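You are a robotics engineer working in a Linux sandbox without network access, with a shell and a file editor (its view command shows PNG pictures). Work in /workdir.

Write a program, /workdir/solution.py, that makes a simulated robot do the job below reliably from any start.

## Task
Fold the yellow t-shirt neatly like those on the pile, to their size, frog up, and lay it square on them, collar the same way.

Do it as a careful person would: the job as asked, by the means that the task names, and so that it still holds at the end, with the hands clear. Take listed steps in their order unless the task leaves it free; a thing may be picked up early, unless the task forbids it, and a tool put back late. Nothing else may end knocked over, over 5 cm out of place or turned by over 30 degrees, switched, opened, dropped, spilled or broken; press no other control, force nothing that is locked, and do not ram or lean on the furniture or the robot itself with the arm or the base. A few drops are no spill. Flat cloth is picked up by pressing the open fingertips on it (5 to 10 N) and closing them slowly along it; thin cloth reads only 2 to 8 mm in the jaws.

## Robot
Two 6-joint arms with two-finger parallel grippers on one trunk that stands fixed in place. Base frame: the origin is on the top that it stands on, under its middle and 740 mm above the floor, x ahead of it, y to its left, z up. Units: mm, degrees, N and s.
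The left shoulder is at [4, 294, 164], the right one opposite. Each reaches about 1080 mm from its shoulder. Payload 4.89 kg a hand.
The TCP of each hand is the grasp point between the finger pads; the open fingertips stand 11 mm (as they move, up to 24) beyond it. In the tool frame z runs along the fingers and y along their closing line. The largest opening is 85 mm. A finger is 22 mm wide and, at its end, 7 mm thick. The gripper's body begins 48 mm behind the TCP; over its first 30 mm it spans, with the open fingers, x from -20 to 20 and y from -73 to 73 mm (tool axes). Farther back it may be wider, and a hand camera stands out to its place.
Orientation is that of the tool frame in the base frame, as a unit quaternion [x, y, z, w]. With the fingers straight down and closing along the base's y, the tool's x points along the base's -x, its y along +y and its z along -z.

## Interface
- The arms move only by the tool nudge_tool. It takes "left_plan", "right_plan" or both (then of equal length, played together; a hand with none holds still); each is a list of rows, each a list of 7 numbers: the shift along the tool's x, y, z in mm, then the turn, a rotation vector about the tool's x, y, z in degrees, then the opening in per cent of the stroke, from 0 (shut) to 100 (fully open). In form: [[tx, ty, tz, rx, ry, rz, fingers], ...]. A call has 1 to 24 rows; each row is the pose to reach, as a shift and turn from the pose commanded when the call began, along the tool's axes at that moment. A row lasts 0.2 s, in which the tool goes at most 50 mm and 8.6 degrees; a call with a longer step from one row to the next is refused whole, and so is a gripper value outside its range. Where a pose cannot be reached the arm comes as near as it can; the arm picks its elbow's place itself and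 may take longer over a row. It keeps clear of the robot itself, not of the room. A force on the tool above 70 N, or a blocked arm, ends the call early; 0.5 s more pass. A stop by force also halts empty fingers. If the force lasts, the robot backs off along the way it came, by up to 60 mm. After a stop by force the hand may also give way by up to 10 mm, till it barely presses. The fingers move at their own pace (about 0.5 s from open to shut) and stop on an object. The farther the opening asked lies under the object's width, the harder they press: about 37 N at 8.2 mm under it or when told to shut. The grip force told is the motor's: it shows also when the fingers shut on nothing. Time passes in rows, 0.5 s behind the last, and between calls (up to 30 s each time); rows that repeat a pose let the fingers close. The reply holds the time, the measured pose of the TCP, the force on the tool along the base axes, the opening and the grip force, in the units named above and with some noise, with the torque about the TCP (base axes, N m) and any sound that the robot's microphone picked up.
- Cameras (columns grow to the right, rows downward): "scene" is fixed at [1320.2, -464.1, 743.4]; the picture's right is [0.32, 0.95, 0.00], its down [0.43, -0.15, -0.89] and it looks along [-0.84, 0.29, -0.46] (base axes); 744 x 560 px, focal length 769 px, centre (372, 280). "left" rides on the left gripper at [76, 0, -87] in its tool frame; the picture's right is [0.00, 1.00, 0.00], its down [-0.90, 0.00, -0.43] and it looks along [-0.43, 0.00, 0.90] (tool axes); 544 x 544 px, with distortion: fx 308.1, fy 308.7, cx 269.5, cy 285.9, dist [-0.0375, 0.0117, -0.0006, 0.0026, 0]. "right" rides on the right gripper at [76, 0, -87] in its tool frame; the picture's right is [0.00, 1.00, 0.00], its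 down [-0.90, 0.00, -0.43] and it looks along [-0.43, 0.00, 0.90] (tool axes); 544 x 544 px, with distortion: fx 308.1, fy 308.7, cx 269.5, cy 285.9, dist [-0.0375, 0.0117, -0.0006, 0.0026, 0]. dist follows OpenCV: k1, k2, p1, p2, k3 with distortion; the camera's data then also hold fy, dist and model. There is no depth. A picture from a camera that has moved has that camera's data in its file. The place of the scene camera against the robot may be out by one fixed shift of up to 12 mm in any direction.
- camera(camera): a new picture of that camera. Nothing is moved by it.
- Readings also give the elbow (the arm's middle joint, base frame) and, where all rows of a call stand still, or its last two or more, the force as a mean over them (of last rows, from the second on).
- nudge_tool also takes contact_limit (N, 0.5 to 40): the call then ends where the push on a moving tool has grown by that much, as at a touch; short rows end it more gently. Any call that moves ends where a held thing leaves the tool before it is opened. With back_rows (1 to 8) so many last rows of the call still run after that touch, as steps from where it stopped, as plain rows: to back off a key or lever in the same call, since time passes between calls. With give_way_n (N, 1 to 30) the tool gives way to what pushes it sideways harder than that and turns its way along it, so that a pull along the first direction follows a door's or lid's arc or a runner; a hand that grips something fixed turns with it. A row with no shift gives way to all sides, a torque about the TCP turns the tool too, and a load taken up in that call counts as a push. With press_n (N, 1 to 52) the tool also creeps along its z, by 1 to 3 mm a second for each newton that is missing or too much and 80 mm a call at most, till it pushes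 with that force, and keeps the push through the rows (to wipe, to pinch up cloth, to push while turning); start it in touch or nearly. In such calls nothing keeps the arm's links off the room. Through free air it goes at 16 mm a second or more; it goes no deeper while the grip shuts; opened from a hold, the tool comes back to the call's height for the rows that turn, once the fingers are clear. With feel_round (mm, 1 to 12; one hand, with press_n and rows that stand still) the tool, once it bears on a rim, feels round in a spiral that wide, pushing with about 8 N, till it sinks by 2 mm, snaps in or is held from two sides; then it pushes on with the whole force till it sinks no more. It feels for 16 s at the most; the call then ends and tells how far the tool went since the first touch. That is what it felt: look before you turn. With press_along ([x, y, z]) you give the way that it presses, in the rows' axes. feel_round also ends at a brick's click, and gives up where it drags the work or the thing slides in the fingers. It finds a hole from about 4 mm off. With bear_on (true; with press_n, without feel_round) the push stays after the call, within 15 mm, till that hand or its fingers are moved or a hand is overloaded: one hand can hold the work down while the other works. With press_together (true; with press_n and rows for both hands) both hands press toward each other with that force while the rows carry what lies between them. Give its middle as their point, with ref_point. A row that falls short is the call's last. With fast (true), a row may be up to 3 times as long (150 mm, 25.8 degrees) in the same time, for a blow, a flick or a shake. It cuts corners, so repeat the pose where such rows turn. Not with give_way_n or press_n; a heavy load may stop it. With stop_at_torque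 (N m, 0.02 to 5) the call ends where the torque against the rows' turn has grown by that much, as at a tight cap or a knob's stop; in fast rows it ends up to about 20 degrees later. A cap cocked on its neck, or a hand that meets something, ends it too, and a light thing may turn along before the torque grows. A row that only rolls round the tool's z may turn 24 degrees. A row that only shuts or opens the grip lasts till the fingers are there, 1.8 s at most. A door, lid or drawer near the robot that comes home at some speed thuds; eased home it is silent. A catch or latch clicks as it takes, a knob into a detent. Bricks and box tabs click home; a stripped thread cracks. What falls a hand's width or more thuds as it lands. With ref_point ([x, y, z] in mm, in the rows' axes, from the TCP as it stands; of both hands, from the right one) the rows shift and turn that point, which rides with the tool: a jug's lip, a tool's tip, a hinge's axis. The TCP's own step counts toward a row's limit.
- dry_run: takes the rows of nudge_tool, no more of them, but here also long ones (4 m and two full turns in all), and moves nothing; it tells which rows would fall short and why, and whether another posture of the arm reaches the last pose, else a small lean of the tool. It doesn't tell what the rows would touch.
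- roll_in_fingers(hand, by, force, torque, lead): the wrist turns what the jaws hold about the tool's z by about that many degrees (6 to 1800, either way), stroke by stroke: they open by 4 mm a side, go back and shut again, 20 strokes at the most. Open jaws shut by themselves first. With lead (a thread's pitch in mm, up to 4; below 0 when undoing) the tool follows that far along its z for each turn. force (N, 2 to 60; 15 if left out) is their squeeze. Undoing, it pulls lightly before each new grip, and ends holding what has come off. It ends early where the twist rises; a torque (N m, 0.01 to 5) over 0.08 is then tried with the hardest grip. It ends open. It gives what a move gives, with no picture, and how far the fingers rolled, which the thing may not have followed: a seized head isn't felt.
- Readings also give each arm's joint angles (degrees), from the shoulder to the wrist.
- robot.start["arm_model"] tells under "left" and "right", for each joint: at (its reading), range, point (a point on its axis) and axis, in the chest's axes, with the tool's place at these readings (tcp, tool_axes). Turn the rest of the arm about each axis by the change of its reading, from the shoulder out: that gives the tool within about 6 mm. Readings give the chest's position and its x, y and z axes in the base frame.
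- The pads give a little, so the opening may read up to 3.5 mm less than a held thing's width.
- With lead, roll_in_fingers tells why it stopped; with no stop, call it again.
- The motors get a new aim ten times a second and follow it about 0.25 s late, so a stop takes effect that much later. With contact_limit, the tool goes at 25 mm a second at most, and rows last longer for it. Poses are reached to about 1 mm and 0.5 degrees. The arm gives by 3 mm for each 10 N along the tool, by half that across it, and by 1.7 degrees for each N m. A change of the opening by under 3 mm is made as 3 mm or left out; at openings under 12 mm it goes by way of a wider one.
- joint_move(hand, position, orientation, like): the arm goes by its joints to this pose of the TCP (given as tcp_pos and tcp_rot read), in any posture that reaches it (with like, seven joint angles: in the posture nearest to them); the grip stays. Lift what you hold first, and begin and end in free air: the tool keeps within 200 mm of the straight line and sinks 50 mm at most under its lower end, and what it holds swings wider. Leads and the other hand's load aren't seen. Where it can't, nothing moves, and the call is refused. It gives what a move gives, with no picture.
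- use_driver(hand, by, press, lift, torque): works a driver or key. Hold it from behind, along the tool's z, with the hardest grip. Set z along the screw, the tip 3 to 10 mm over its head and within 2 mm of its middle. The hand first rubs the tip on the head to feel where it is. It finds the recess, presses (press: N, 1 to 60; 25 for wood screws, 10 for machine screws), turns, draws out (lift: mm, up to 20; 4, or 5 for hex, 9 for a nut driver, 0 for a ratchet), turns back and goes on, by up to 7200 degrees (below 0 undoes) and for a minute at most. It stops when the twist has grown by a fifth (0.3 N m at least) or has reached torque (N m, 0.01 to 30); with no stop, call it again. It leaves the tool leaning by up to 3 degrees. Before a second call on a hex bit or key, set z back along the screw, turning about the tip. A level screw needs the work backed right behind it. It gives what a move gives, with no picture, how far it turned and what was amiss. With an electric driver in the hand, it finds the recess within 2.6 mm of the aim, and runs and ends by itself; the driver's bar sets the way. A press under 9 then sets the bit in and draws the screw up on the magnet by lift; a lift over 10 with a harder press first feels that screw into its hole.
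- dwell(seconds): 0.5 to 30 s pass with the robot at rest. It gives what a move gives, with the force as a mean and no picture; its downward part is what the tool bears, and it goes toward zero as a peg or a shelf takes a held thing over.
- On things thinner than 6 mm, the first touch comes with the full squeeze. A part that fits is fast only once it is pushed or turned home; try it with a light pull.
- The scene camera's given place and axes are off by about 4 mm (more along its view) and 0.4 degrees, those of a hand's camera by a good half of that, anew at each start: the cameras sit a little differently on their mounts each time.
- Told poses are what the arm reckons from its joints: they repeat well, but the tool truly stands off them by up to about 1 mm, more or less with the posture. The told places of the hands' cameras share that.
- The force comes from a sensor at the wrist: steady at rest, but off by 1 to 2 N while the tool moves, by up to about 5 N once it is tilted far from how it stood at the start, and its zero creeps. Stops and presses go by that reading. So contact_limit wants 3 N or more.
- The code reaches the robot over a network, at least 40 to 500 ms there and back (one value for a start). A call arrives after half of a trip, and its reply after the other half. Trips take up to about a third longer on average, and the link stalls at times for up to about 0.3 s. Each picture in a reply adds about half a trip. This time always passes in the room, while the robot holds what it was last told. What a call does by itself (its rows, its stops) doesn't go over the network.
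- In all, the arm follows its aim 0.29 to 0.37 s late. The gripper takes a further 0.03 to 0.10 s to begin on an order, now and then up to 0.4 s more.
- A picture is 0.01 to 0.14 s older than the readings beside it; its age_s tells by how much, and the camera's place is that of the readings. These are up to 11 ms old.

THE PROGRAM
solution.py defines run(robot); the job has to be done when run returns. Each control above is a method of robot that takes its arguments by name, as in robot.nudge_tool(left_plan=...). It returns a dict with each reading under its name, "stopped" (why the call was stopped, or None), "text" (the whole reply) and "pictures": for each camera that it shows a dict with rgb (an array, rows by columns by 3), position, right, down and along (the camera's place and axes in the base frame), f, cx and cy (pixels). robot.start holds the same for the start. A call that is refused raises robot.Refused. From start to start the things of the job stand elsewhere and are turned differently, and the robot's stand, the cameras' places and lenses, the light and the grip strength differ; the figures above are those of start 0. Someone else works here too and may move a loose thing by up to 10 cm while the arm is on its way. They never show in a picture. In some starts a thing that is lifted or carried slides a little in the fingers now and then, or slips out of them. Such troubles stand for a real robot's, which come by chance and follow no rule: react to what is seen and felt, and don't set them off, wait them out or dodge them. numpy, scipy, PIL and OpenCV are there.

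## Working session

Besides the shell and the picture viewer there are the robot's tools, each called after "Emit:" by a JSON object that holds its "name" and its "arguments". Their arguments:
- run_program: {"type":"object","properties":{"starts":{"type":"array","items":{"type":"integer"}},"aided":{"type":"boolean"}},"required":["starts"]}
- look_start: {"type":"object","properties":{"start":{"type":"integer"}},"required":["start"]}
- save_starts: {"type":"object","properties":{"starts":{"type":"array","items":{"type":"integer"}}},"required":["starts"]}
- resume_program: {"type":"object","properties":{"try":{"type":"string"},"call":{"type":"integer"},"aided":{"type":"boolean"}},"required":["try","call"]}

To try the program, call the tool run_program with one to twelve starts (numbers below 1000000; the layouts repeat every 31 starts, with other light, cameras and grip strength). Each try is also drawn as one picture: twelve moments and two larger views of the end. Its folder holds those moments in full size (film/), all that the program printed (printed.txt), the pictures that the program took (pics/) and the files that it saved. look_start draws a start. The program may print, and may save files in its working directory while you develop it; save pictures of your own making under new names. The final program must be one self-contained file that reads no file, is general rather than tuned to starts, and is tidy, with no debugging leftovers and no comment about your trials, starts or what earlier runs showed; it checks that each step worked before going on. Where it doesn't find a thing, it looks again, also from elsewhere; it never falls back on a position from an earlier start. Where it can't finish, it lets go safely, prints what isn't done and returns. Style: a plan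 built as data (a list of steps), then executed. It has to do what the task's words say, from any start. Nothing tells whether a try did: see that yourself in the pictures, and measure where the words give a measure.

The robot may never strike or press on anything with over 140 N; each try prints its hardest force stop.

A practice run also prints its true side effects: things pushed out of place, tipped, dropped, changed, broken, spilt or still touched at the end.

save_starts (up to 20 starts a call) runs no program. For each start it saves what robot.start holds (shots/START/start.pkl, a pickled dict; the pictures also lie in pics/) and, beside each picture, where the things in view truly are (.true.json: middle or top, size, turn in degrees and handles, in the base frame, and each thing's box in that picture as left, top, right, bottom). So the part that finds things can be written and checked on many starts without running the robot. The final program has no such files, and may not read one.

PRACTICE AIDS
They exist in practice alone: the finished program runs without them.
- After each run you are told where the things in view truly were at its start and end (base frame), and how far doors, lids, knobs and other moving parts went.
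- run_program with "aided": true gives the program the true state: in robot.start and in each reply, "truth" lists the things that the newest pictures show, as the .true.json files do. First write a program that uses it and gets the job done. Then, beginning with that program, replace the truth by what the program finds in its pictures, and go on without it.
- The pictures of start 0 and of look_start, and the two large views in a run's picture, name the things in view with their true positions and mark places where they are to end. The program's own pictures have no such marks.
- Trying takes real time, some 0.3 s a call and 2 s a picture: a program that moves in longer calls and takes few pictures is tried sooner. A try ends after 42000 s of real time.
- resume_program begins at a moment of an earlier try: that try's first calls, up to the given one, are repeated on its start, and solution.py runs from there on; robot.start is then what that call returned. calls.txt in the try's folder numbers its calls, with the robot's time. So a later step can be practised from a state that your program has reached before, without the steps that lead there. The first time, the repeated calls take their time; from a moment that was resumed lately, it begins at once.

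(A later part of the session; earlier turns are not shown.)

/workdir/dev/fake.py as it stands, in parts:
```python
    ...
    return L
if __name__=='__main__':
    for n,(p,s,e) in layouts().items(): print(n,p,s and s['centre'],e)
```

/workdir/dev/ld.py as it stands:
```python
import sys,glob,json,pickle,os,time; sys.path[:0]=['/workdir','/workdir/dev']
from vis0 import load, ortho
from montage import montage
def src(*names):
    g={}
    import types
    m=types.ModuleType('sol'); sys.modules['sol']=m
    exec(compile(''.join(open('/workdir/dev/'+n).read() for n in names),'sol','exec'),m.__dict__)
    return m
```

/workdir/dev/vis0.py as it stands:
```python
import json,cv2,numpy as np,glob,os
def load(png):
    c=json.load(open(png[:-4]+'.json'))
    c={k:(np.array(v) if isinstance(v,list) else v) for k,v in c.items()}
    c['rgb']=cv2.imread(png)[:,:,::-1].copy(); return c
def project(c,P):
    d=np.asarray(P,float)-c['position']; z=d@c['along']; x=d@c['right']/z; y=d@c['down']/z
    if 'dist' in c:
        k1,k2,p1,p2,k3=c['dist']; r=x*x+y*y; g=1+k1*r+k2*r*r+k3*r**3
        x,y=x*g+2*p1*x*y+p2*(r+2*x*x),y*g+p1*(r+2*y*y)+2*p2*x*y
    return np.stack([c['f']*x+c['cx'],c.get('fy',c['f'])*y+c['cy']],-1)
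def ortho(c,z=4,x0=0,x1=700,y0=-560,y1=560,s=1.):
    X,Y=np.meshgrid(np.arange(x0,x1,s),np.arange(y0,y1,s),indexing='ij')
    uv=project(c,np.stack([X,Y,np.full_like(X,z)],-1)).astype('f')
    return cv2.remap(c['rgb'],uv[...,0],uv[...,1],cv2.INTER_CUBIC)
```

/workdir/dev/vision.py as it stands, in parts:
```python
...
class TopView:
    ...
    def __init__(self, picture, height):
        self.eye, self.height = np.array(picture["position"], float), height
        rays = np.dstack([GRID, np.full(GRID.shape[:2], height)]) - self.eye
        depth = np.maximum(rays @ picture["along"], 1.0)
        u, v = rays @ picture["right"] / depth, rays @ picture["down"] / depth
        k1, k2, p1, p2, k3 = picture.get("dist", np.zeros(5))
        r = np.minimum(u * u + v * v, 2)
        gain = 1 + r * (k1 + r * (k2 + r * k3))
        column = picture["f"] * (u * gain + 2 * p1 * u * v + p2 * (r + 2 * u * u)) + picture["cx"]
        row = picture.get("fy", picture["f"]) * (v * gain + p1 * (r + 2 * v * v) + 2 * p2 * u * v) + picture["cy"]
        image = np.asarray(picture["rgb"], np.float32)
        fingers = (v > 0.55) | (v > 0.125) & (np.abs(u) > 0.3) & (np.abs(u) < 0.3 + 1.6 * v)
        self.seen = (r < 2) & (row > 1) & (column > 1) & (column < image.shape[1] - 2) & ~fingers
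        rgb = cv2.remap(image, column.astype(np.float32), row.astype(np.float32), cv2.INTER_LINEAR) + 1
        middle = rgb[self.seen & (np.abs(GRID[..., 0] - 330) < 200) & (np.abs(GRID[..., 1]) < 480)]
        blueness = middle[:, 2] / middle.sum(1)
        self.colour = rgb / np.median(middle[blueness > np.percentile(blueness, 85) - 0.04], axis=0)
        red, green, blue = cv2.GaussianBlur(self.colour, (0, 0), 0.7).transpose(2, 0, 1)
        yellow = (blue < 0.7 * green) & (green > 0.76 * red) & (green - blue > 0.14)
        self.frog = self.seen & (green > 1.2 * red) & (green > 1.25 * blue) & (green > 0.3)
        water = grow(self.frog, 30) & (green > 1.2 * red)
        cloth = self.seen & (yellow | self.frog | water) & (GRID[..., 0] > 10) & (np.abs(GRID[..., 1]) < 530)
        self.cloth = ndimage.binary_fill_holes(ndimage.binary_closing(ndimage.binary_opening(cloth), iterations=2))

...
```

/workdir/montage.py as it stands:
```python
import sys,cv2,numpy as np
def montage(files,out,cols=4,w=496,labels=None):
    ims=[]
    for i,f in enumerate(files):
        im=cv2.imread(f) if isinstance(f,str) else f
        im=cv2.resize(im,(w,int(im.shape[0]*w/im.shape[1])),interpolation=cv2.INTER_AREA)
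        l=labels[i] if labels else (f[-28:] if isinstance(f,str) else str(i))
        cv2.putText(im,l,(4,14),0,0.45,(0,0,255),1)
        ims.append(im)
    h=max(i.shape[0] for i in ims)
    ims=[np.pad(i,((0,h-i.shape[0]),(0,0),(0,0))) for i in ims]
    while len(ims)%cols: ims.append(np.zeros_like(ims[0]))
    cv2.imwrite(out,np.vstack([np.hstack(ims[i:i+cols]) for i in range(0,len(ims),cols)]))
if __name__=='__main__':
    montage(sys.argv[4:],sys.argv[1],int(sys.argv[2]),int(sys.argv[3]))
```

```bash
cd /workdir; cut -c1-260 runs/007_start0/log.txt; echo; grep -h "press_n" -A2 runs/007_start{1,3,10,18}/log.txt | grep -v '^--' | cut -c1-130 | head -120
```

```text
start 0 1798428087.8334308
variant 0
#1 t=2.3 (+2.3) real=6 rows=7  
      left tip [450.6 240.2 435.9] yaw -0 lean [12.   0.2] F [0.4, 0.0, -0.7] w 85.2 gf 0.2
      right tip [ 450.9 -240.1  435.2] yaw 0 lean [11.9  0. ] F [0.0, 0.7, -1.4] w 85.2 gf 0.0
#2 pic left {"top_z": 73.0, "own_corners": [[395.0, -73.0, 1.0], [445.0, -117.0, 1.0], [477.0, -145.0, 5.0], [329.0, -24.0, 1.0]], "lies_open": 0.24, "neck": [450.0, -183.0, 1.0]}
#3 pic right {"top_z": 73.0, "own_corners": [[395.0, -73.0, 1.0], [445.0, -117.0, 1.0], [477.0, -145.0, 5.0], [329.0, -24.0, 1.0]], "lies_open": 0.24, "neck": [450.0, -183.0, 1.0]}
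pile Box(middle=array([310.2, 286.9]), angle=-146.95931725699506, length=np.float64(211.506505510029), width=np.float64(176.02436993156118), height=42.0) edge 645.0
#4 t=4.7 (+2.4) real=5 rows=2  
      left tip [382.6 285.9 395.3] yaw 0 lean [12.   0.1] F [-0.2, 0.4, 0.4] w 85.2 gf 0.1
      right tip [ 476.8 -170.8  476.6] yaw 0 lean [12.1 -0.1] F [-0.7, 0.3, -0.6] w 85.2 gf 0.2
#5 pic left {"top_z": 73.0, "own_corners": [[395.0, -73.0, 1.0], [445.0, -117.0, 1.0], [477.0, -145.0, 5.0], [329.0, -24.0, 1.0]], "lies_open": 0.24, "neck": [450.0, -183.0, 1.0]}
#6 pic right {"top_z": 73.0, "own_corners": [[395.0, -73.0, 1.0], [445.0, -117.0, 1.0], [477.0, -145.0, 5.0], [329.0, -24.0, 1.0]], "lies_open": 0.24, "neck": [450.0, -183.0, 1.0]}
body None ends (array([ 494., -190.]), array([294., -10.])) area 35052.0 frog 0.0
take cost 473 room 27 {'left': (array([307.4, -18.1]), -31)}
#7 t=9.8 (+5.1) real=48 rows=12  
      left tip [306.4 -17.3  14. ] yaw -31 lean [0.  0.1] F [0.2, 0.4, 0.0] w 37.6 gf 0.1
      right tip [ 476.4 -169.4  475.5] yaw 0 lean [12.1 -0.1] F [-0.4, 0.1, -0.6] w 85.2 gf 0.1
#8 t=10.9 (+1.1) real=43 rows=2 {'press_n': 7.0} 
      left tip [306.5 -17.6   9.4] yaw -31 lean [0.1 0.1] F [0.1, -0.5, 0.4] w 37.6 gf 0.0
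#9 t=27.0 (+16.1) real=527 rows=4  
      left tip [308.4 -18.    9.6] yaw -31 lean [ 0.1 -0. ] F [-0.8, 0.3, 0.4] w 3.6 gf 28.3
#10 t=30.9 (+3.9) real=114 rows=15  
      left tip [424.2  82.5 385.4] yaw -76 lean [-0.2 -0. ] F [0.4, 0.3, -0.7] w 3.2 gf 28.0
#11 t=34.6 (+3.7) real=104 rows=15  
      left tip [ 390.9 -313.4   69.7] yaw -76 lean [ 0.  -0.2] F [0.0, 0.1, -0.4] w 30.4 gf 0.1
#12 t=38.4 (+3.8) real=24 rows=15  
      left tip [379.6 286.5 394.8] yaw 0 lean [11.7  0.2] F [-0.5, -0.6, -1.0] w 85.2 gf 0.1
      right tip [ 476.4 -169.2  475.4] yaw 0 lean [12.1 -0.1] F [-0.2, 0.3, -0.9] w 85.2 gf 0.1
#13 pic left {"top_z": 47.0, "own_corners": [[383.0, -60.0, 31.0], [492.0, 50.0, 2.0], [432.0, 14.0, 1.0], [386.0, -290.0, 22.0]], "lies_open": 0.38, "neck": [340.0, -122.0, 39.0]}
#14 pic right {"top_z": 47.0, "own_corners": [[383.0, -60.0, 31.0], [492.0, 50.0, 2.0], [432.0, 14.0, 1.0], [386.0, -290.0, 22.0]], "lies_open": 0.38, "neck": [340.0, -122.0, 39.0]}
body None ends (array([ 386., -338.]), array([486.,  52.])) area 56832.0 frog 1668.0
take cost 603 room 14 {'right': (array([ 389.2, -322.1]), 81), 'left': (array([482.2,  36.1]), 81)}
#15 t=43.6 (+5.2) real=24 rows=13  
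      left tip [482.2  36.4  13.1] yaw 81 lean [-0.1  0.2] F [-0.5, -0.1, 0.3] w 38.0 gf 0.0
      right tip [ 388.2 -322.7   11.4] yaw 81 lean [ 0.2 -0. ] F [-0.2, 0.0, 0.4] w 38.0 gf 0.1
#16 t=44.7 (+1.1) real=31 rows=2 {'press_n': 7.0} 
      left tip [482.3  36.    8.4] yaw 81 lean [-0.1  0.2] F [0.0, 0.2, 0.3] w 38.0 gf 0.1
      right tip [ 388.6 -322.8    7.3] yaw 81 lean [ 0.2 -0. ] F [-0.9, -0.5, -0.1] w 38.4 gf 0.1
END Refused('the controller broke the call off; the robot may have moved')
wall 1798429608.0083537

#11 t=19.3 (+4.1) real=175 rows=7 {'press_n': 7.0} 
      right tip [285.2 -34.    2.6] yaw -56 lean [-0.  -0.5] F [-1.2, 1.4, 5.9] w 4.0 gf 43.7
#12 t=23.6 (+4.3) real=219 rows=16  
#18 t=51.8 (+13.9) real=496 rows=7 {'press_n': 7.0} 
      left tip [395.5 264.    2.5] yaw 90 lean [-0.2  0.2] F [0.8, -1.1, 7.1] w 4.4 gf 26.3
      right tip [ 370.9 -128.6    1.5] yaw -79 lean [-0.2  0.1] F [0.3, 1.2, 6.0] w 2.4 gf 38.6
#27 t=80.9 (+8.5) real=226 rows=7 {'press_n': 7.0} 
      left tip [374.5 107.2   2.4] yaw -86 lean [-0.   0.2] F [0.3, -0.6, 7.1] w 3.2 gf 43.4
      right tip [ 395.1 -166.9    2.5] yaw -85 lean [ 0.  -0.3] F [-0.2, 1.0, 8.1] w 3.2 gf 43.8
#35 t=104.6 (+3.8) real=126 rows=7 {'press_n': 7.0} 
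      left tip [605.5 212.5   2.4] yaw 89 lean [0.1 0.2] F [0.2, -2.0, 6.7] w 4.8 gf 30.1
      right tip [604.2 -66.7   3.3] yaw 90 lean [-0.4  0.1] F [0.5, -0.9, 8.1] w 4.4 gf 44.2
#43 t=128.2 (+3.4) real=81 rows=7 {'press_n': 7.0} 
      left tip [595.9 207.9   4.7] yaw -87 lean [-0.2  0.1] F [-0.1, 1.8, 6.8] w 3.6 gf 43.7
      right tip [607.9 -69.5   4.3] yaw -88 lean [-0.3 -0. ] F [-0.5, 1.4, 8.0] w 4.4 gf 43.4
#8 t=12.8 (+3.3) real=134 rows=2 {'press_n': 7.0} 
      right tip [ 377.6 -240.7    4.7] yaw -61 lean [-0.   0.2] F [-0.8, -0.3, 6.6] w 2.0 gf 42.7
#9 t=17.5 (+4.7) real=151 rows=18  
#15 t=34.7 (+3.3) real=96 rows=2 {'press_n': 7.0} 
      left tip [336.8 149.4   1.5] yaw -59 lean [-0.1  0.2] F [-1.3, 0.0, 6.6] w 0.0 gf 33.4
      right tip [ 387.7 -284.4    5.2] yaw -87 lean [-0.   0.2] F [-0.5, -0.2, 6.2] w 2.7 gf 43.0
#21 t=49.7 (+2.9) real=67 rows=2 {'press_n': 7.0} 
      left tip [353.1 158.8   1.5] yaw -66 lean [0.1 0.1] F [-2.3, 1.1, 14.6] w 0.0 gf 33.4
      right tip [ 375.6 -282.5    5.2] yaw -88 lean [0.2 0.2] F [-0.6, 0.0, 5.8] w 2.0 gf 43.0
#27 t=64.2 (+2.8) real=67 rows=2 {'press_n': 7.0} 
      left tip [366.2 166.    1.7] yaw -69 lean [-0.1  0.3] F [-1.7, 1.0, 9.9] w 0.0 gf 34.9
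      right tip [ 365.6 -279.6    4.2] yaw -87 lean [ 0.1 -0.1] F [-1.0, -0.2, 6.7] w 1.6 gf 42.8
#33 t=78.7 (+2.9) real=78 rows=2 {'press_n': 7.0} 
      left tip [377.5 163.2   1.6] yaw -70 lean [-0.2  0.1] F [0.3, 0.4, 6.4] w 0.0 gf 31.0
      right tip [ 383.6 -276.     2.4] yaw -79 lean [-0.2 -0. ] F [-0.9, -0.2, 6.4] w 0.0 gf 34.4
#8 t=11.2 (+2.2) real=115 rows=2 {'press_n': 7.0} 
      left tip [295.5  15.    5. ] yaw -37 lean [-0.2  0.1] F [-0.3, 0.7, 5.1] w 4.5 gf 35.5
#9 t=15.3 (+4.1) real=178 rows=16  
#15 t=35.0 (+5.8) real=208 rows=2 {'press_n': 7.0} 
      left tip [466.8  50.3   2.1] yaw 75 lean [-0.1 -0.1] F [-0.6, 0.6, 6.2] w 0.0 gf 32.6
      right tip [ 381.9 -305.4    4.5] yaw 82 lean [-0.2  0. ] F [-0.6, -0.4, 7.0] w 7.2 gf 4.7
#21 t=47.8 (+1.7) real=57 rows=2 {'press_n': 7.0} 
      left tip [488.4  45.8   3.6] yaw 61 lean [-0.  -0.2] F [-0.1, -0.1, 0.4] w 0.0 gf 30.9
      right tip [ 391.7 -316.7    7.1] yaw 83 lean [-0.2  0.1] F [-0.9, 0.1, 5.7] w 3.2 gf 39.6
#27 t=60.8 (+2.3) real=75 rows=2 {'press_n': 7.0} 
      left tip [499.1  39.9   2.7] yaw 55 lean [0.  0.2] F [0.2, -0.6, 6.5] w 0.0 gf 32.4
      right tip [ 395.6 -321.2    6.2] yaw 88 lean [-0.1 -0.1] F [-1.2, -0.3, 6.8] w 2.9 gf 39.8
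#33 t=74.1 (+2.6) real=104 rows=2 {'press_n': 7.0} 
      left tip [516.5  28.1   3.6] yaw 53 lean [-0.1 -0.1] F [-1.2, 0.7, 7.3] w 0.0 gf 28.7
      right tip [ 390.9 -323.6    4.6] yaw 78 lean [-0.2 -0.1] F [-1.6, -0.6, 7.5] w 2.4 gf 40.2
#8 t=16.1 (+4.4) real=216 rows=7 {'press_n': 7.0} 
      right tip [348.4 -51.4   4.3] yaw -62 lean [-0.2 -0.1] F [1.3, -0.3, 5.6] w 4.8 gf 29.8
#9 t=20.6 (+4.5) real=197 rows=16  
#15 t=44.5 (+9.9) real=417 rows=7 {'press_n': 7.0} 
      left tip [354.4   1.3   2.1] yaw -67 lean [-0.1  0.2] F [-1.0, 1.1, 7.3] w 6.4 gf 4.8
      right tip [ 432.3 -310.6    4.4] yaw -66 lean [-0.1 -0.1] F [-1.0, 0.0, 6.9] w 6.4 gf 15.1
#24 t=70.0 (+4.2) real=115 rows=7 {'press_n': 7.0} 
      left tip [326.   66.2   2.6] yaw -83 lean [0.2 0.2] F [-0.7, 0.2, 5.7] w 3.2 gf 18.5
      right tip [ 361.9 -202.4    2.3] yaw -83 lean [-0.2  0.3] F [0.1, 0.7, 6.8] w 3.2 gf 29.8
#34 t=98.0 (+6.1) real=151 rows=7 {'press_n': 7.0} 
      left tip [460.6 165.2   4.2] yaw -75 lean [-0.3  0. ] F [-1.2, 1.1, 6.3] w 5.6 gf 20.3
      right tip [201.7 128.5   2.4] yaw -91 lean [0.1 0.1] F [0.3, 0.6, 6.6] w 3.6 gf 19.4
```

```bash
cd /workdir; cat > dev/seq.py <<'E'
# seq.py out starts... : ortho views of the shirt camera at every look, one row per run
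import sys; sys.path.insert(0,'/workdir/dev')
from ld import *
import numpy as np, cv2
def looks(d):
    out=[]
    for g in sorted(glob.glob(d+'/pics/*.png')):
        if 'scene' in g or '/000_' in g: continue
        c=json.load(open(g[:-4]+'.json'))
        if c['position'][2]>580: out.append(g)
    return out
if __name__=='__main__':
    cols=int(sys.argv[1]); ims=[];lab=[]
    for d in sys.argv[2:]:
        L=looks(d)[:cols]
        for g in L: ims.append(ortho(load(g),x0=60,x1=740,y0=-480,y1=480,s=2)[:,:,::-1].copy()); lab.append(g[5:].replace('pics/',''))
        for k in range(cols-len(L)): ims.append(np.zeros_like(ims[0])); lab.append('')
    montage(ims,'/workdir/view/a.png',cols,1900//cols,lab)
E
python3 dev/seq.py 6 runs/007_start{1,3,6,10,15,18,21,22,26,27}
```

```text
(no output)
```

View /workdir/view/a.png

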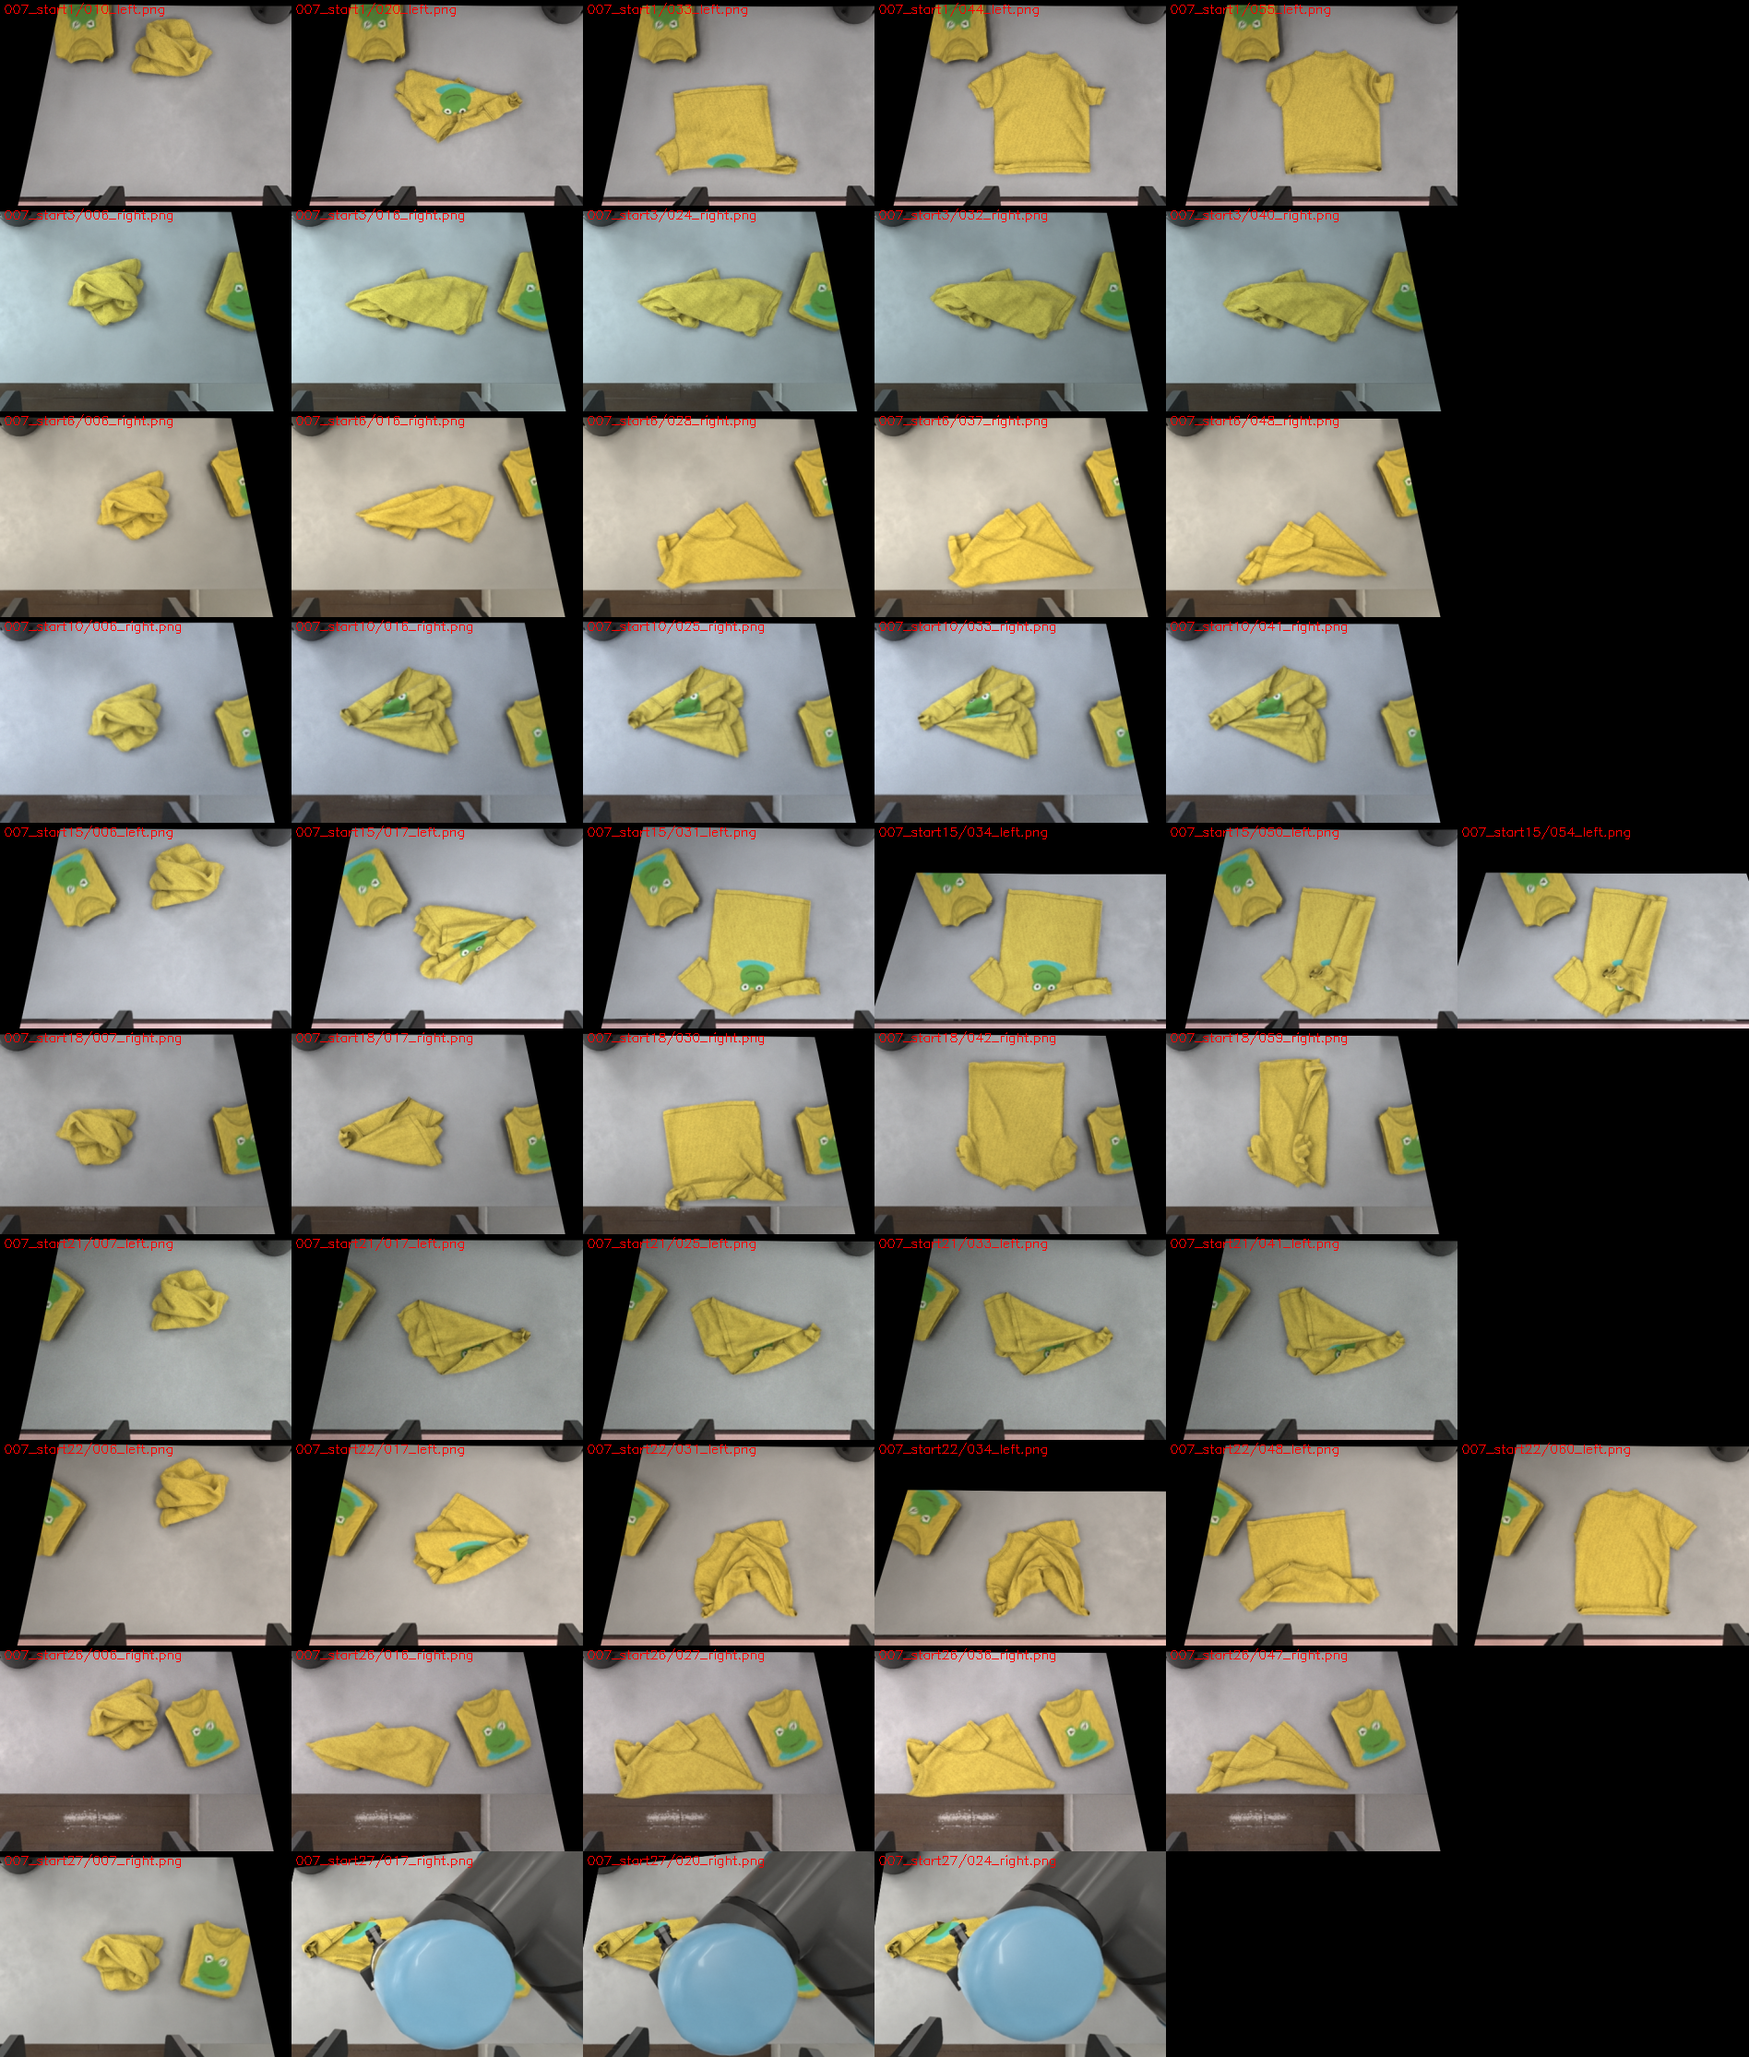

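```bash
cd /workdir; for n in 5 6 15 21 22 26; do echo == $n; grep -A5 "press_n" runs/007_start$n/log.txt | grep -v '^--' | grep -v pic | grep -v setback | cut -c1-110 | awk '/^#/{if($0~/press_n/||$0~/rows=4 /)p=1; else p=0} p' ; done; echo; cut -c1-170 runs/007_start27/log.txt | sed -n 14,60p
```

```text
== 5
#8 t=11.5 (+1.4) real=53 rows=2 {'press_n': 7.0} 
      left tip [160.8 -45.7   9.4] yaw -37 lean [ 4.  -2.8] F [-0.3, -0.6, 0.5] w 38.1 gf 0.1
#9 t=27.8 (+16.3) real=497 rows=4  
      left tip [161.7 -46.1   9.7] yaw -37 lean [ 4.  -3.3] F [0.2, -0.5, 0.7] w 3.2 gf 29.3
#16 t=47.7 (+1.4) real=40 rows=2 {'press_n': 7.0} 
      left tip [469.6  19.1   7.4] yaw 72 lean [0.1 0.1] F [0.3, -0.1, 0.4] w 38.1 gf 0.2
      right tip [ 377.2 -348.6    7.5] yaw 80 lean [-0.2 -0.1] F [0.7, 0.2, 0.2] w 38.3 gf 0.1
END Refused('the controller broke the call off; the robot may have moved')
wall 1798429624.337202
== 6
#8 t=12.7 (+4.1) real=164 rows=7 {'press_n': 7.0} 
      left tip [ 421.3 -148.4    1.7] yaw -56 lean [ 0.1 -0.1] F [-1.1, 1.3, 7.6] w 3.6 gf 38.2
#15 t=43.4 (+13.3) real=408 rows=7 {'press_n': 7.0} 
      left tip [352.1 167.3   2.4] yaw -63 lean [-0.3  0. ] F [1.0, 0.4, 6.1] w 3.6 gf 15.0
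      right tip [ 400.5 -245.1    1.6] yaw 85 lean [-0.2 -0.2] F [-0.2, -0.4, 6.2] w 3.6 gf 38.0
#24 t=69.1 (+9.8) real=424 rows=7 {'press_n': 7.0} 
      left tip [379.9  54.3   2.2] yaw -7 lean [-0. -0.] F [-2.0, 1.1, 7.2] w 0.0 gf 0.0
      right tip [ 613.5 -220.4    2. ] yaw -75 lean [-0.2 -0. ] F [0.5, 0.7, 6.9] w 3.2 gf 37.7
#30 t=88.2 (+8.6) real=256 rows=7 {'press_n': 7.0} 
      left tip [581.3 224.2   0.2] yaw 81 lean [-0. -0.] F [-0.6, 0.6, 6.5] w 3.6 gf 37.5
      right tip [ 492.2 -220.5    2.9] yaw 57 lean [-0.1 -0.2] F [-0.1, 0.1, 6.6] w 4.8 gf 38.5
#38 t=113.0 (+8.9) real=250 rows=7 {'press_n': 7.0} 
      left tip [412.9  20.8   2.4] yaw 7 lean [ 0.  -0.1] F [-1.1, 0.5, 6.0] w 0.0 gf 6.8
      right tip [ 618.9 -233.3    2.6] yaw -66 lean [-0.2 -0. ] F [-1.5, -0.4, 5.8] w 3.6 gf 24.4
== 15
#8 t=9.7 (+1.2) real=45 rows=2 {'press_n': 7.0} 
      right tip [328.8  36.    9.7] yaw -35 lean [0.  0.1] F [-0.4, 0.0, 0.2] w 38.0 gf 0.1
#9 t=21.2 (+11.5) real=402 rows=4  
      right tip [330.2  34.9   9.8] yaw -35 lean [ 0.1 -0. ] F [-0.5, 0.1, 0.5] w 4.9 gf 20.9
#16 t=38.7 (+1.1) real=27 rows=2 {'press_n': 7.0} 
      left tip [397.1 305.3   7.5] yaw -81 lean [0.1 0.1] F [-0.2, -0.2, 0.5] w 38.3 gf 0.0
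      right tip [547.8 -41.1   7.2] yaw -68 lean [-0. -0.] F [-0.4, -0.1, 0.6] w 38.0 gf 0.2
#17 t=50.6 (+11.9) real=372 rows=4  
      left tip [397.2 304.1   7.6] yaw -81 lean [-0.   0.2] F [-0.3, -0.2, 0.2] w 3.2 gf 31.2
      right tip [548.6 -42.8   7.1] yaw -68 lean [0.1 0.1] F [-0.4, 0.4, 0.5] w 3.5 gf 19.2
#30 t=72.0 (+1.1) real=33 rows=2 {'press_n': 7.0} 
      left tip [608.  284.3   3.1] yaw 60 lean [ 0.1 -0.1] F [-0.7, 0.1, 1.4] w 38.3 gf 0.3
      right tip [334.6 251.4   1.7] yaw 37 lean [0.1 0.1] F [-1.1, -0.6, 3.9] w 31.9 gf 0.1
#31 t=79.2 (+7.2) real=194 rows=4  
      left tip [608.7 285.6   3.8] yaw 60 lean [0.3 0. ] F [-0.7, -0.7, 3.4] w 5.5 gf 19.3
      right tip [335.9 252.3   2.7] yaw 37 lean [-0.1  0.2] F [-1.0, -0.7, 4.4] w 2.3 gf 31.2
== 21
#8 t=17.0 (+6.1) real=306 rows=2 {'press_n': 7.0} 
      right tip [360.7  34.3   4.5] yaw -53 lean [-0.1 -0.1] F [-0.8, -1.1, 7.5] w 5.6 gf 7.0
#15 t=37.7 (+2.5) real=74 rows=2 {'press_n': 7.0} 
      left tip [396.  288.7   3.1] yaw -80 lean [-0.1 -0.2] F [-0.3, 0.0, 6.6] w 3.2 gf 41.0
      right tip [ 330.2 -114.5    2.1] yaw 77 lean [-0.1 -0.1] F [-1.7, -0.6, 6.7] w 0.0 gf 31.6
#21 t=52.0 (+2.7) real=78 rows=2 {'press_n': 7.0} 
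      left tip [390.7 285.5   6.4] yaw 90 lean [-0.1  0.2] F [-0.7, 0.1, 6.1] w 2.8 gf 40.6
      right tip [ 312.7 -109.8    1.7] yaw 73 lean [0.1 0.1] F [-0.5, 0.9, 4.9] w 0.0 gf 33.6
#27 t=66.5 (+2.9) real=103 rows=2 {'press_n': 7.0} 
      left tip [401.3 287.2   4.7] yaw -88 lean [-0.2 -0.1] F [-0.7, 0.1, 7.1] w 3.2 gf 41.1
      right tip [ 288.6 -105.3    1.9] yaw 66 lean [-0.1  0.1] F [-1.8, -1.3, 9.0] w 0.0 gf 31.0
#33 t=81.4 (+3.2) real=113 rows=2 {'press_n': 7.0} 
      left tip [417.5 289.2   5. ] yaw 83 lean [0.  0.2] F [-0.9, 0.1, 7.3] w 3.2 gf 41.1
      right tip [265.5 -93.7   1.7] yaw 60 lean [-0.1 -0.1] F [-1.0, -1.1, 6.6] w 0.0 gf 28.8
== 22
#8 t=9.6 (+1.1) real=43 rows=2 {'press_n': 7.0} 
      right tip [332.   64.4   8.8] yaw -27 lean [-0. -0.] F [0.1, -0.5, 0.8] w 37.6 gf 0.0
#9 t=20.9 (+11.3) real=436 rows=4  
      right tip [334.   63.8   9.5] yaw -27 lean [-0. -0.] F [-0.8, 0.1, 0.6] w 4.0 gf 27.0
#16 t=39.5 (+1.1) real=32 rows=2 {'press_n': 7.0} 
      left tip [260.3  72.    2.5] yaw 12 lean [-0.2 -0. ] F [0.0, -0.6, 0.3] w 38.4 gf 0.1
      right tip [456.7 -52.6   4.7] yaw 102 lean [ 0.1 -0.1] F [-1.4, -0.3, 5.1] w 38.4 gf 0.9
#17 t=51.4 (+11.9) real=464 rows=4  
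      left tip [261.9  73.    2.8] yaw 12 lean [-0.2 -0. ] F [-0.5, -0.7, 2.2] w 3.6 gf 32.9
      right tip [457.3 -50.8   5.8] yaw 102 lean [-0.  -0.4] F [-0.9, -1.8, 7.4] w 3.2 gf 32.3
#29 t=72.0 (+1.1) real=24 rows=2 {'press_n': 7.0} 
      left tip [337.9 139.2   7.9] yaw -5 lean [ 0.2 -0. ] F [-0.7, -0.6, -0.2] w 37.6 gf 0.0
      right tip [629.8 -72.7   7.2] yaw -33 lean [-0.1  0.1] F [0.1, -0.4, 0.6] w 37.6 gf 0.1
#30 t=88.2 (+16.2) real=444 rows=4  
      left tip [339.2 139.3   7.6] yaw -5 lean [ 0.2 -0. ] F [-0.6, -0.4, -0.1] w 1.6 gf 19.9
      right tip [630.1 -73.2   7.9] yaw -33 lean [-0.1  0. ] F [-0.3, -0.6, 1.7] w 5.2 gf 25.3
#39 t=107.3 (+1.1) real=19 rows=2 {'press_n': 7.0} 
      left tip [313.5  88.6   3.1] yaw -37 lean [0.  0.1] F [-0.5, -0.4, 0.2] w 37.6 gf 0.0
      right tip [ 349.1 -179.1    2.8] yaw 53 lean [-0.1  0.1] F [-0.6, -0.5, 0.7] w 38.4 gf 0.0
#40 t=119.0 (+11.7) real=210 rows=4  
      left tip [314.2  87.4   2.8] yaw -37 lean [0.1 0.2] F [-0.9, 0.1, 3.1] w 3.2 gf 21.8
      right tip [ 349.7 -177.9    3.1] yaw 53 lean [-0.1 -0.1] F [-0.4, 0.9, 2.6] w 2.4 gf 32.7
#49 t=135.6 (+1.1) real=31 rows=2 {'press_n': 7.0} 
      left tip [603.6 -74.7   2.5] yaw 88 lean [-0.2 -0.1] F [-0.2, 0.0, 3.7] w 36.0 gf 0.2
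      right tip [371.7 -78.6   6.1] yaw 82 lean [-0.  -0.2] F [-0.6, -0.7, 3.1] w 37.6 gf 0.1
#50 t=142.5 (+6.9) real=247 rows=4  
      left tip [603.7 -73.4   4.1] yaw 88 lean [-0.3  0. ] F [-0.5, -1.0, 5.9] w 8.4 gf 3.9
      right tip [372.3 -77.1   6.7] yaw 82 lean [-0.4 -0.1] F [0.3, -1.7, 5.5] w 3.6 gf 11.6
== 26
#8 t=11.7 (+3.9) real=152 rows=7 {'press_n': 7.0} 
      right tip [ 344.2 -178.6    2. ] yaw -53 lean [-0.1  0.2] F [1.2, 0.5, 2.3] w 3.6 gf 34.1
#15 t=40.2 (+12.1) real=360 rows=7 {'press_n': 7.0} 
      left tip [389.7  20.1   2.6] yaw -73 lean [-0.3 -0. ] F [-0.2, 0.1, 6.2] w 2.4 gf 26.7
      right tip [ 390.7 -411.5    4.1] yaw 75 lean [2.5 9.6] F [0.1, 0.8, 1.5] w 3.6 gf 27.6
#23 t=67.7 (+12.1) real=425 rows=7 {'press_n': 7.0} 
      left tip [302.1 -59.3   2.2] yaw -12 lean [-0.1  0. ] F [-2.1, 1.2, 7.3] w 0.0 gf 3.9
      right tip [ 553.9 -361.3    1.2] yaw -69 lean [-1.5  4.7] F [-2.6, 1.9, 6.3] w 2.4 gf 15.2
#29 t=82.6 (+4.7) real=145 rows=7 {'press_n': 7.0} 
      left tip [519.   97.1   1.6] yaw 69 lean [-0.2  0. ] F [0.1, -0.6, 6.8] w 4.0 gf 43.8
      right tip [ 387.5 -359.7    2.8] yaw 48 lean [-0.3  0. ] F [0.6, -1.1, 4.6] w 3.2 gf 44.1
#37 t=112.5 (+13.7) real=335 rows=7 {'press_n': 7.0} 
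      left tip [330.4 -93.7   2.4] yaw 5 lean [-0.2 -0. ] F [0.3, 0.5, 5.4] w 0.0 gf 0.0
      right tip [ 537.4 -367.     1.2] yaw -61 lean [-2.4  4.3] F [-0.6, 1.0, 8.3] w 3.6 gf 43.3

body None ends (array([ 416., -210.]), array([350.,  54.])) area 35448.0 frog 0.0
take cost 472 room 11 {'left': (array([358.1,  40.2]), -63)}
#7 t=11.0 (+5.5) real=23 rows=11  
      left tip [358.6  39.7  14. ] yaw -63 lean [ 0.1 -0.1] F [0.0, 0.1, 0.3] w 37.5 gf 0.1
      right tip [ 476.6 -170.2  476.1] yaw 0 lean [12.1 -0.2] F [-0.4, -0.5, -0.9] w 85.2 gf 0.1
#8 t=13.7 (+2.7) real=110 rows=2 {'press_n': 7.0} 
      left tip [358.8  39.3   4.2] yaw -63 lean [-0.2  0.1] F [-0.2, 0.8, 7.0] w 3.1 gf 40.1
#9 t=17.8 (+4.1) real=160 rows=15  
      left tip [378.4 -26.5 385.5] yaw -90 lean [-0.1  0.1] F [0.3, 0.1, -0.4] w 2.8 gf 40.0
#10 t=21.9 (+4.1) real=142 rows=15  
      left tip [ 380.9 -424.9   69. ] yaw -90 lean [-0.3  7. ] F [0.0, -0.3, -0.1] w 30.1 gf 0.1
#11 t=24.5 (+2.6) real=22 rows=17  
      left tip [ 418.8 -179.7  184.6] yaw -58 lean [4.1 4.4] F [-0.3, -0.3, -0.3] w 52.7 gf 0.1
      right tip [ 476.8 -170.4  476.5] yaw -0 lean [ 11.8 -12. ] F [0.0, 1.3, -0.9] w 85.2 gf 0.1
#12 pic left {"top_z": 59.0, "own_corners": [[432.0, -162.0, 31.0], [427.0, -40.0, 2.0], [353.0, -62.0, 1.0], [372.0, -401.0, 15.0]], "lies_open": 0.41, "neck": [309.0, -
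#13 pic right {"top_z": 59.0, "own_corners": [[432.0, -162.0, 31.0], [427.0, -40.0, 2.0], [353.0, -62.0, 1.0], [372.0, -401.0, 15.0]], "lies_open": 0.41, "neck": [309.0, 
#14 t=28.1 (+3.6) real=6 rows=11  
      left tip [ 419.  -178.8  185.6] yaw -58 lean [4.1 4.4] F [-0.4, -0.4, -0.5] w 85.2 gf 0.1
      right tip [ 473.7 -156.4  476.6] yaw 0 lean [ 12.  -14.5] F [-0.1, 0.6, -0.9] w 85.2 gf 0.1
#15 pic left {"top_z": 59.0, "own_corners": [[432.0, -162.0, 31.0], [427.0, -40.0, 2.0], [353.0, -62.0, 1.0], [372.0, -401.0, 15.0]], "lies_open": 0.41, "neck": [309.0, -
#16 pic right {"top_z": 59.0, "own_corners": [[432.0, -162.0, 31.0], [427.0, -40.0, 2.0], [353.0, -62.0, 1.0], [372.0, -401.0, 15.0]], "lies_open": 0.41, "neck": [309.0, 
#17 t=31.0 (+2.9) real=5 rows=11  
      left tip [ 421.2 -163.5  192.1] yaw -56 lean [3.  4.9] F [-0.2, 0.1, -0.3] w 85.2 gf 0.0
      right tip [ 471.9 -144.7  477.8] yaw -0 lean [ 15.7 -13.2] F [0.2, 0.4, -1.3] w 85.2 gf 0.1
#18 pic left {"top_z": 59.0, "own_corners": [[432.0, -162.0, 31.0], [427.0, -40.0, 2.0], [353.0, -62.0, 1.0], [372.0, -401.0, 15.0]], "lies_open": 0.41, "neck": [309.0, -
#19 pic right {"top_z": 59.0, "own_corners": [[432.0, -162.0, 31.0], [427.0, -40.0, 2.0], [353.0, -62.0, 1.0], [372.0, -401.0, 15.0]], "lies_open": 0.41, "neck": [309.0, 
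END Setback('the shirt is not in sight')
wall 1798428617.7900634
```

```bash
cd /workdir; cat > dev/zoom.py <<'E'
# zoom.py cols files... : ortho at 1 mm/px round the shirt
import sys; sys.path.insert(0,'/workdir/dev')
from ld import *
import numpy as np, cv2
cols=int(sys.argv[1]); ims=[];lab=[]
for g in sys.argv[2:]:
    g,*c=g.split(':'); x,y=map(float,c[:2]) if c else (420,0); h=float(c[2]) if len(c)>2 else 300
    ims.append(ortho(load(g),x0=x-h,x1=x+h,y0=y-h,y1=y+h,s=h/300)[:,:,::-1].copy()); lab.append(g[5:].replace('pics/',''))
montage(ims,'/workdir/view/a.png',cols,min(600,1900//cols),lab)
E
R=runs/007_start; python3 dev/zoom.py 3 ${R}1/pics/044_left.png:430:70 ${R}22/pics/060_left.png:430:70 ${R}18/pics/042_right.png:400:0 ${R}18/pics/059_right.png:400:0 ${R}15/pics/031_left.png:450:70 ${R}15/pics/050_left.png:450:70 ${R}6/pics/028_right.png:450:0 ${R}26/pics/027_right.png:400:-150 ${R}22/pics/031_left.png:450:70; grep -h "body\|span" ${R}{1,15,18,22}/log.txt | cut -c1-250; grep "pic left" ${R}22/log.txt | tail -4
```

```text
body None ends (array([290., -46.]), array([232., 218.])) area 35724.0 frog 0.0
body None ends (array([ 374., -142.]), array([396., 278.])) area 54672.0 frog 6604.0
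span 388.8707740648275 gained 35.72113241910614
body Box(middle=array([504.9, -17.6]), angle=4.484606009544625, length=np.float64(290.75414571733114), width=np.float64(306.9397334982879), height=0.0) ends (array([ 372., -182.]), array([624., 218.])) area 94452.0 frog 2560.0
span 274.9397334982879 gained -3.0952026126326473
body Box(middle=array([428.6,  71.3]), angle=179.6327243926619, length=np.float64(396.7226183731306), width=np.float64(312.00641019056), height=0.0) ends (array([ 338., -170.]), array([624., 230.])) area 126328.0 frog 0.0
span 280.0064101905601 gained -2.762935577901942
body Box(middle=array([425.5,  64. ]), angle=-177.41420565757554, length=np.float64(399.34780280878977), width=np.float64(310.3159680068043), height=0.0) ends (array([ 306., -142.]), array([618., 228.])) area 130384.0 frog 0.0
span 278.31596800680427 gained -2.469769853327989
body None ends (array([338.,  24.]), array([206., 256.])) area 35072.0 frog 0.0
body None ends (array([554., -54.]), array([396., 322.])) area 64796.0 frog 3008.0
span 377.85169306057054 gained 44.66041036854165
body Box(middle=array([502.8,  88.1]), angle=-7.86606837289687, length=np.float64(407.49772671979514), width=np.float64(306.88760157425713), height=0.0) ends (array([ 574., -164.]), array([322., 268.])) area 127228.0 frog 5892.0
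body None ends (array([ 408., -296.]), array([338., -36.])) area 34868.0 frog 0.0
body None ends (array([ 436., -322.]), array([350.,  20.])) area 51400.0 frog 0.0
span 322.11965478218104 gained 47.3510516821496
body Box(middle=array([486.5, -45.6]), angle=7.26695440581169, length=np.float64(337.7616263444244), width=np.float64(300.4130489842277), height=0.0) ends (array([ 338., -216.]), array([622., 186.])) area 105872.0 frog 0.0
span 268.4130489842277 gained 2.087424603706154
body Box(middle=array([383.6, -13.7]), angle=-0.7489217828238298, length=np.float64(419.2975112477278), width=np.float64(306.0261426741186), height=0.0) ends (array([ 172., -164.]), array([530., 168.])) area 132784.0 frog 0.0
body None ends (array([338.,  50.]), array([186., 270.])) area 35368.0 frog 0.0
body Box(middle=array([424.6, 112.6]), angle=57.4960110444375, length=np.float64(281.33693601203703), width=np.float64(267.9776110050987), height=0.0) ends (array([462., -78.]), array([376., 298.])) area 66880.0 frog 2508.0
span 231.9776110050987 gained 37.0925103412298
body None ends (array([642., -84.]), array([326., 172.])) area 72264.0 frog 0.0
span 359.95270757981837 gained 65.86515168450626
body Box(middle=array([469.8, -26.3]), angle=7.86606837289687, length=np.float64(316.5979971220517), width=np.float64(306.88760157425713), height=0.0) ends (array([ 352., -212.]), array([572., 220.])) area 102668.0 frog 0.0
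span 270.88760157425713 gained -3.544144222464695
body Box(middle=array([426.5,  70.5]), angle=178.46222761530254, length=np.float64(407.0613979250489), width=np.float64(298.10736320996836), height=0.0) ends (array([626., -84.]), array([346., 306.])) area 126884.0 frog 0.0
#46 pic left {"top_z": 36.0, "own_corners": [[622.0, 224.0, 29.0], [611.0, -61.0, 30.0], [398.0, -93.0, 2.0], [347.0, 297.0, 1.0]], "lies_open": 0.83, "neck": [236.0, 69.0, 3.0]}
#51 pic left {"top_z": 34.0, "own_corners": [[622.0, 224.0, 30.0], [600.0, -59.0, 16.0], [393.0, -91.0, 1.0], [347.0, 297.0, 1.0]], "lies_open": 0.82, "neck": [242.0, 62.0, 5.0]}
#54 pic left {"top_z": 46.0, "own_corners": [[623.0, 224.0, 30.0], [605.0, 44.0, 18.0], [369.0, 16.0, 33.0], [347.0, 297.0, 1.0]], "lies_open": 0.65, "neck": [242.0, 64.0, 3.0]}
#60 pic left {"top_z": 46.0, "own_corners": [[621.0, 224.0, 28.0], [600.0, 51.0, 13.0], [379.0, 8.0, 46.0], [347.0, 297.0, 1.0]], "lies_open": 0.66, "neck": [241.0, 64.0, 3.0]}
```

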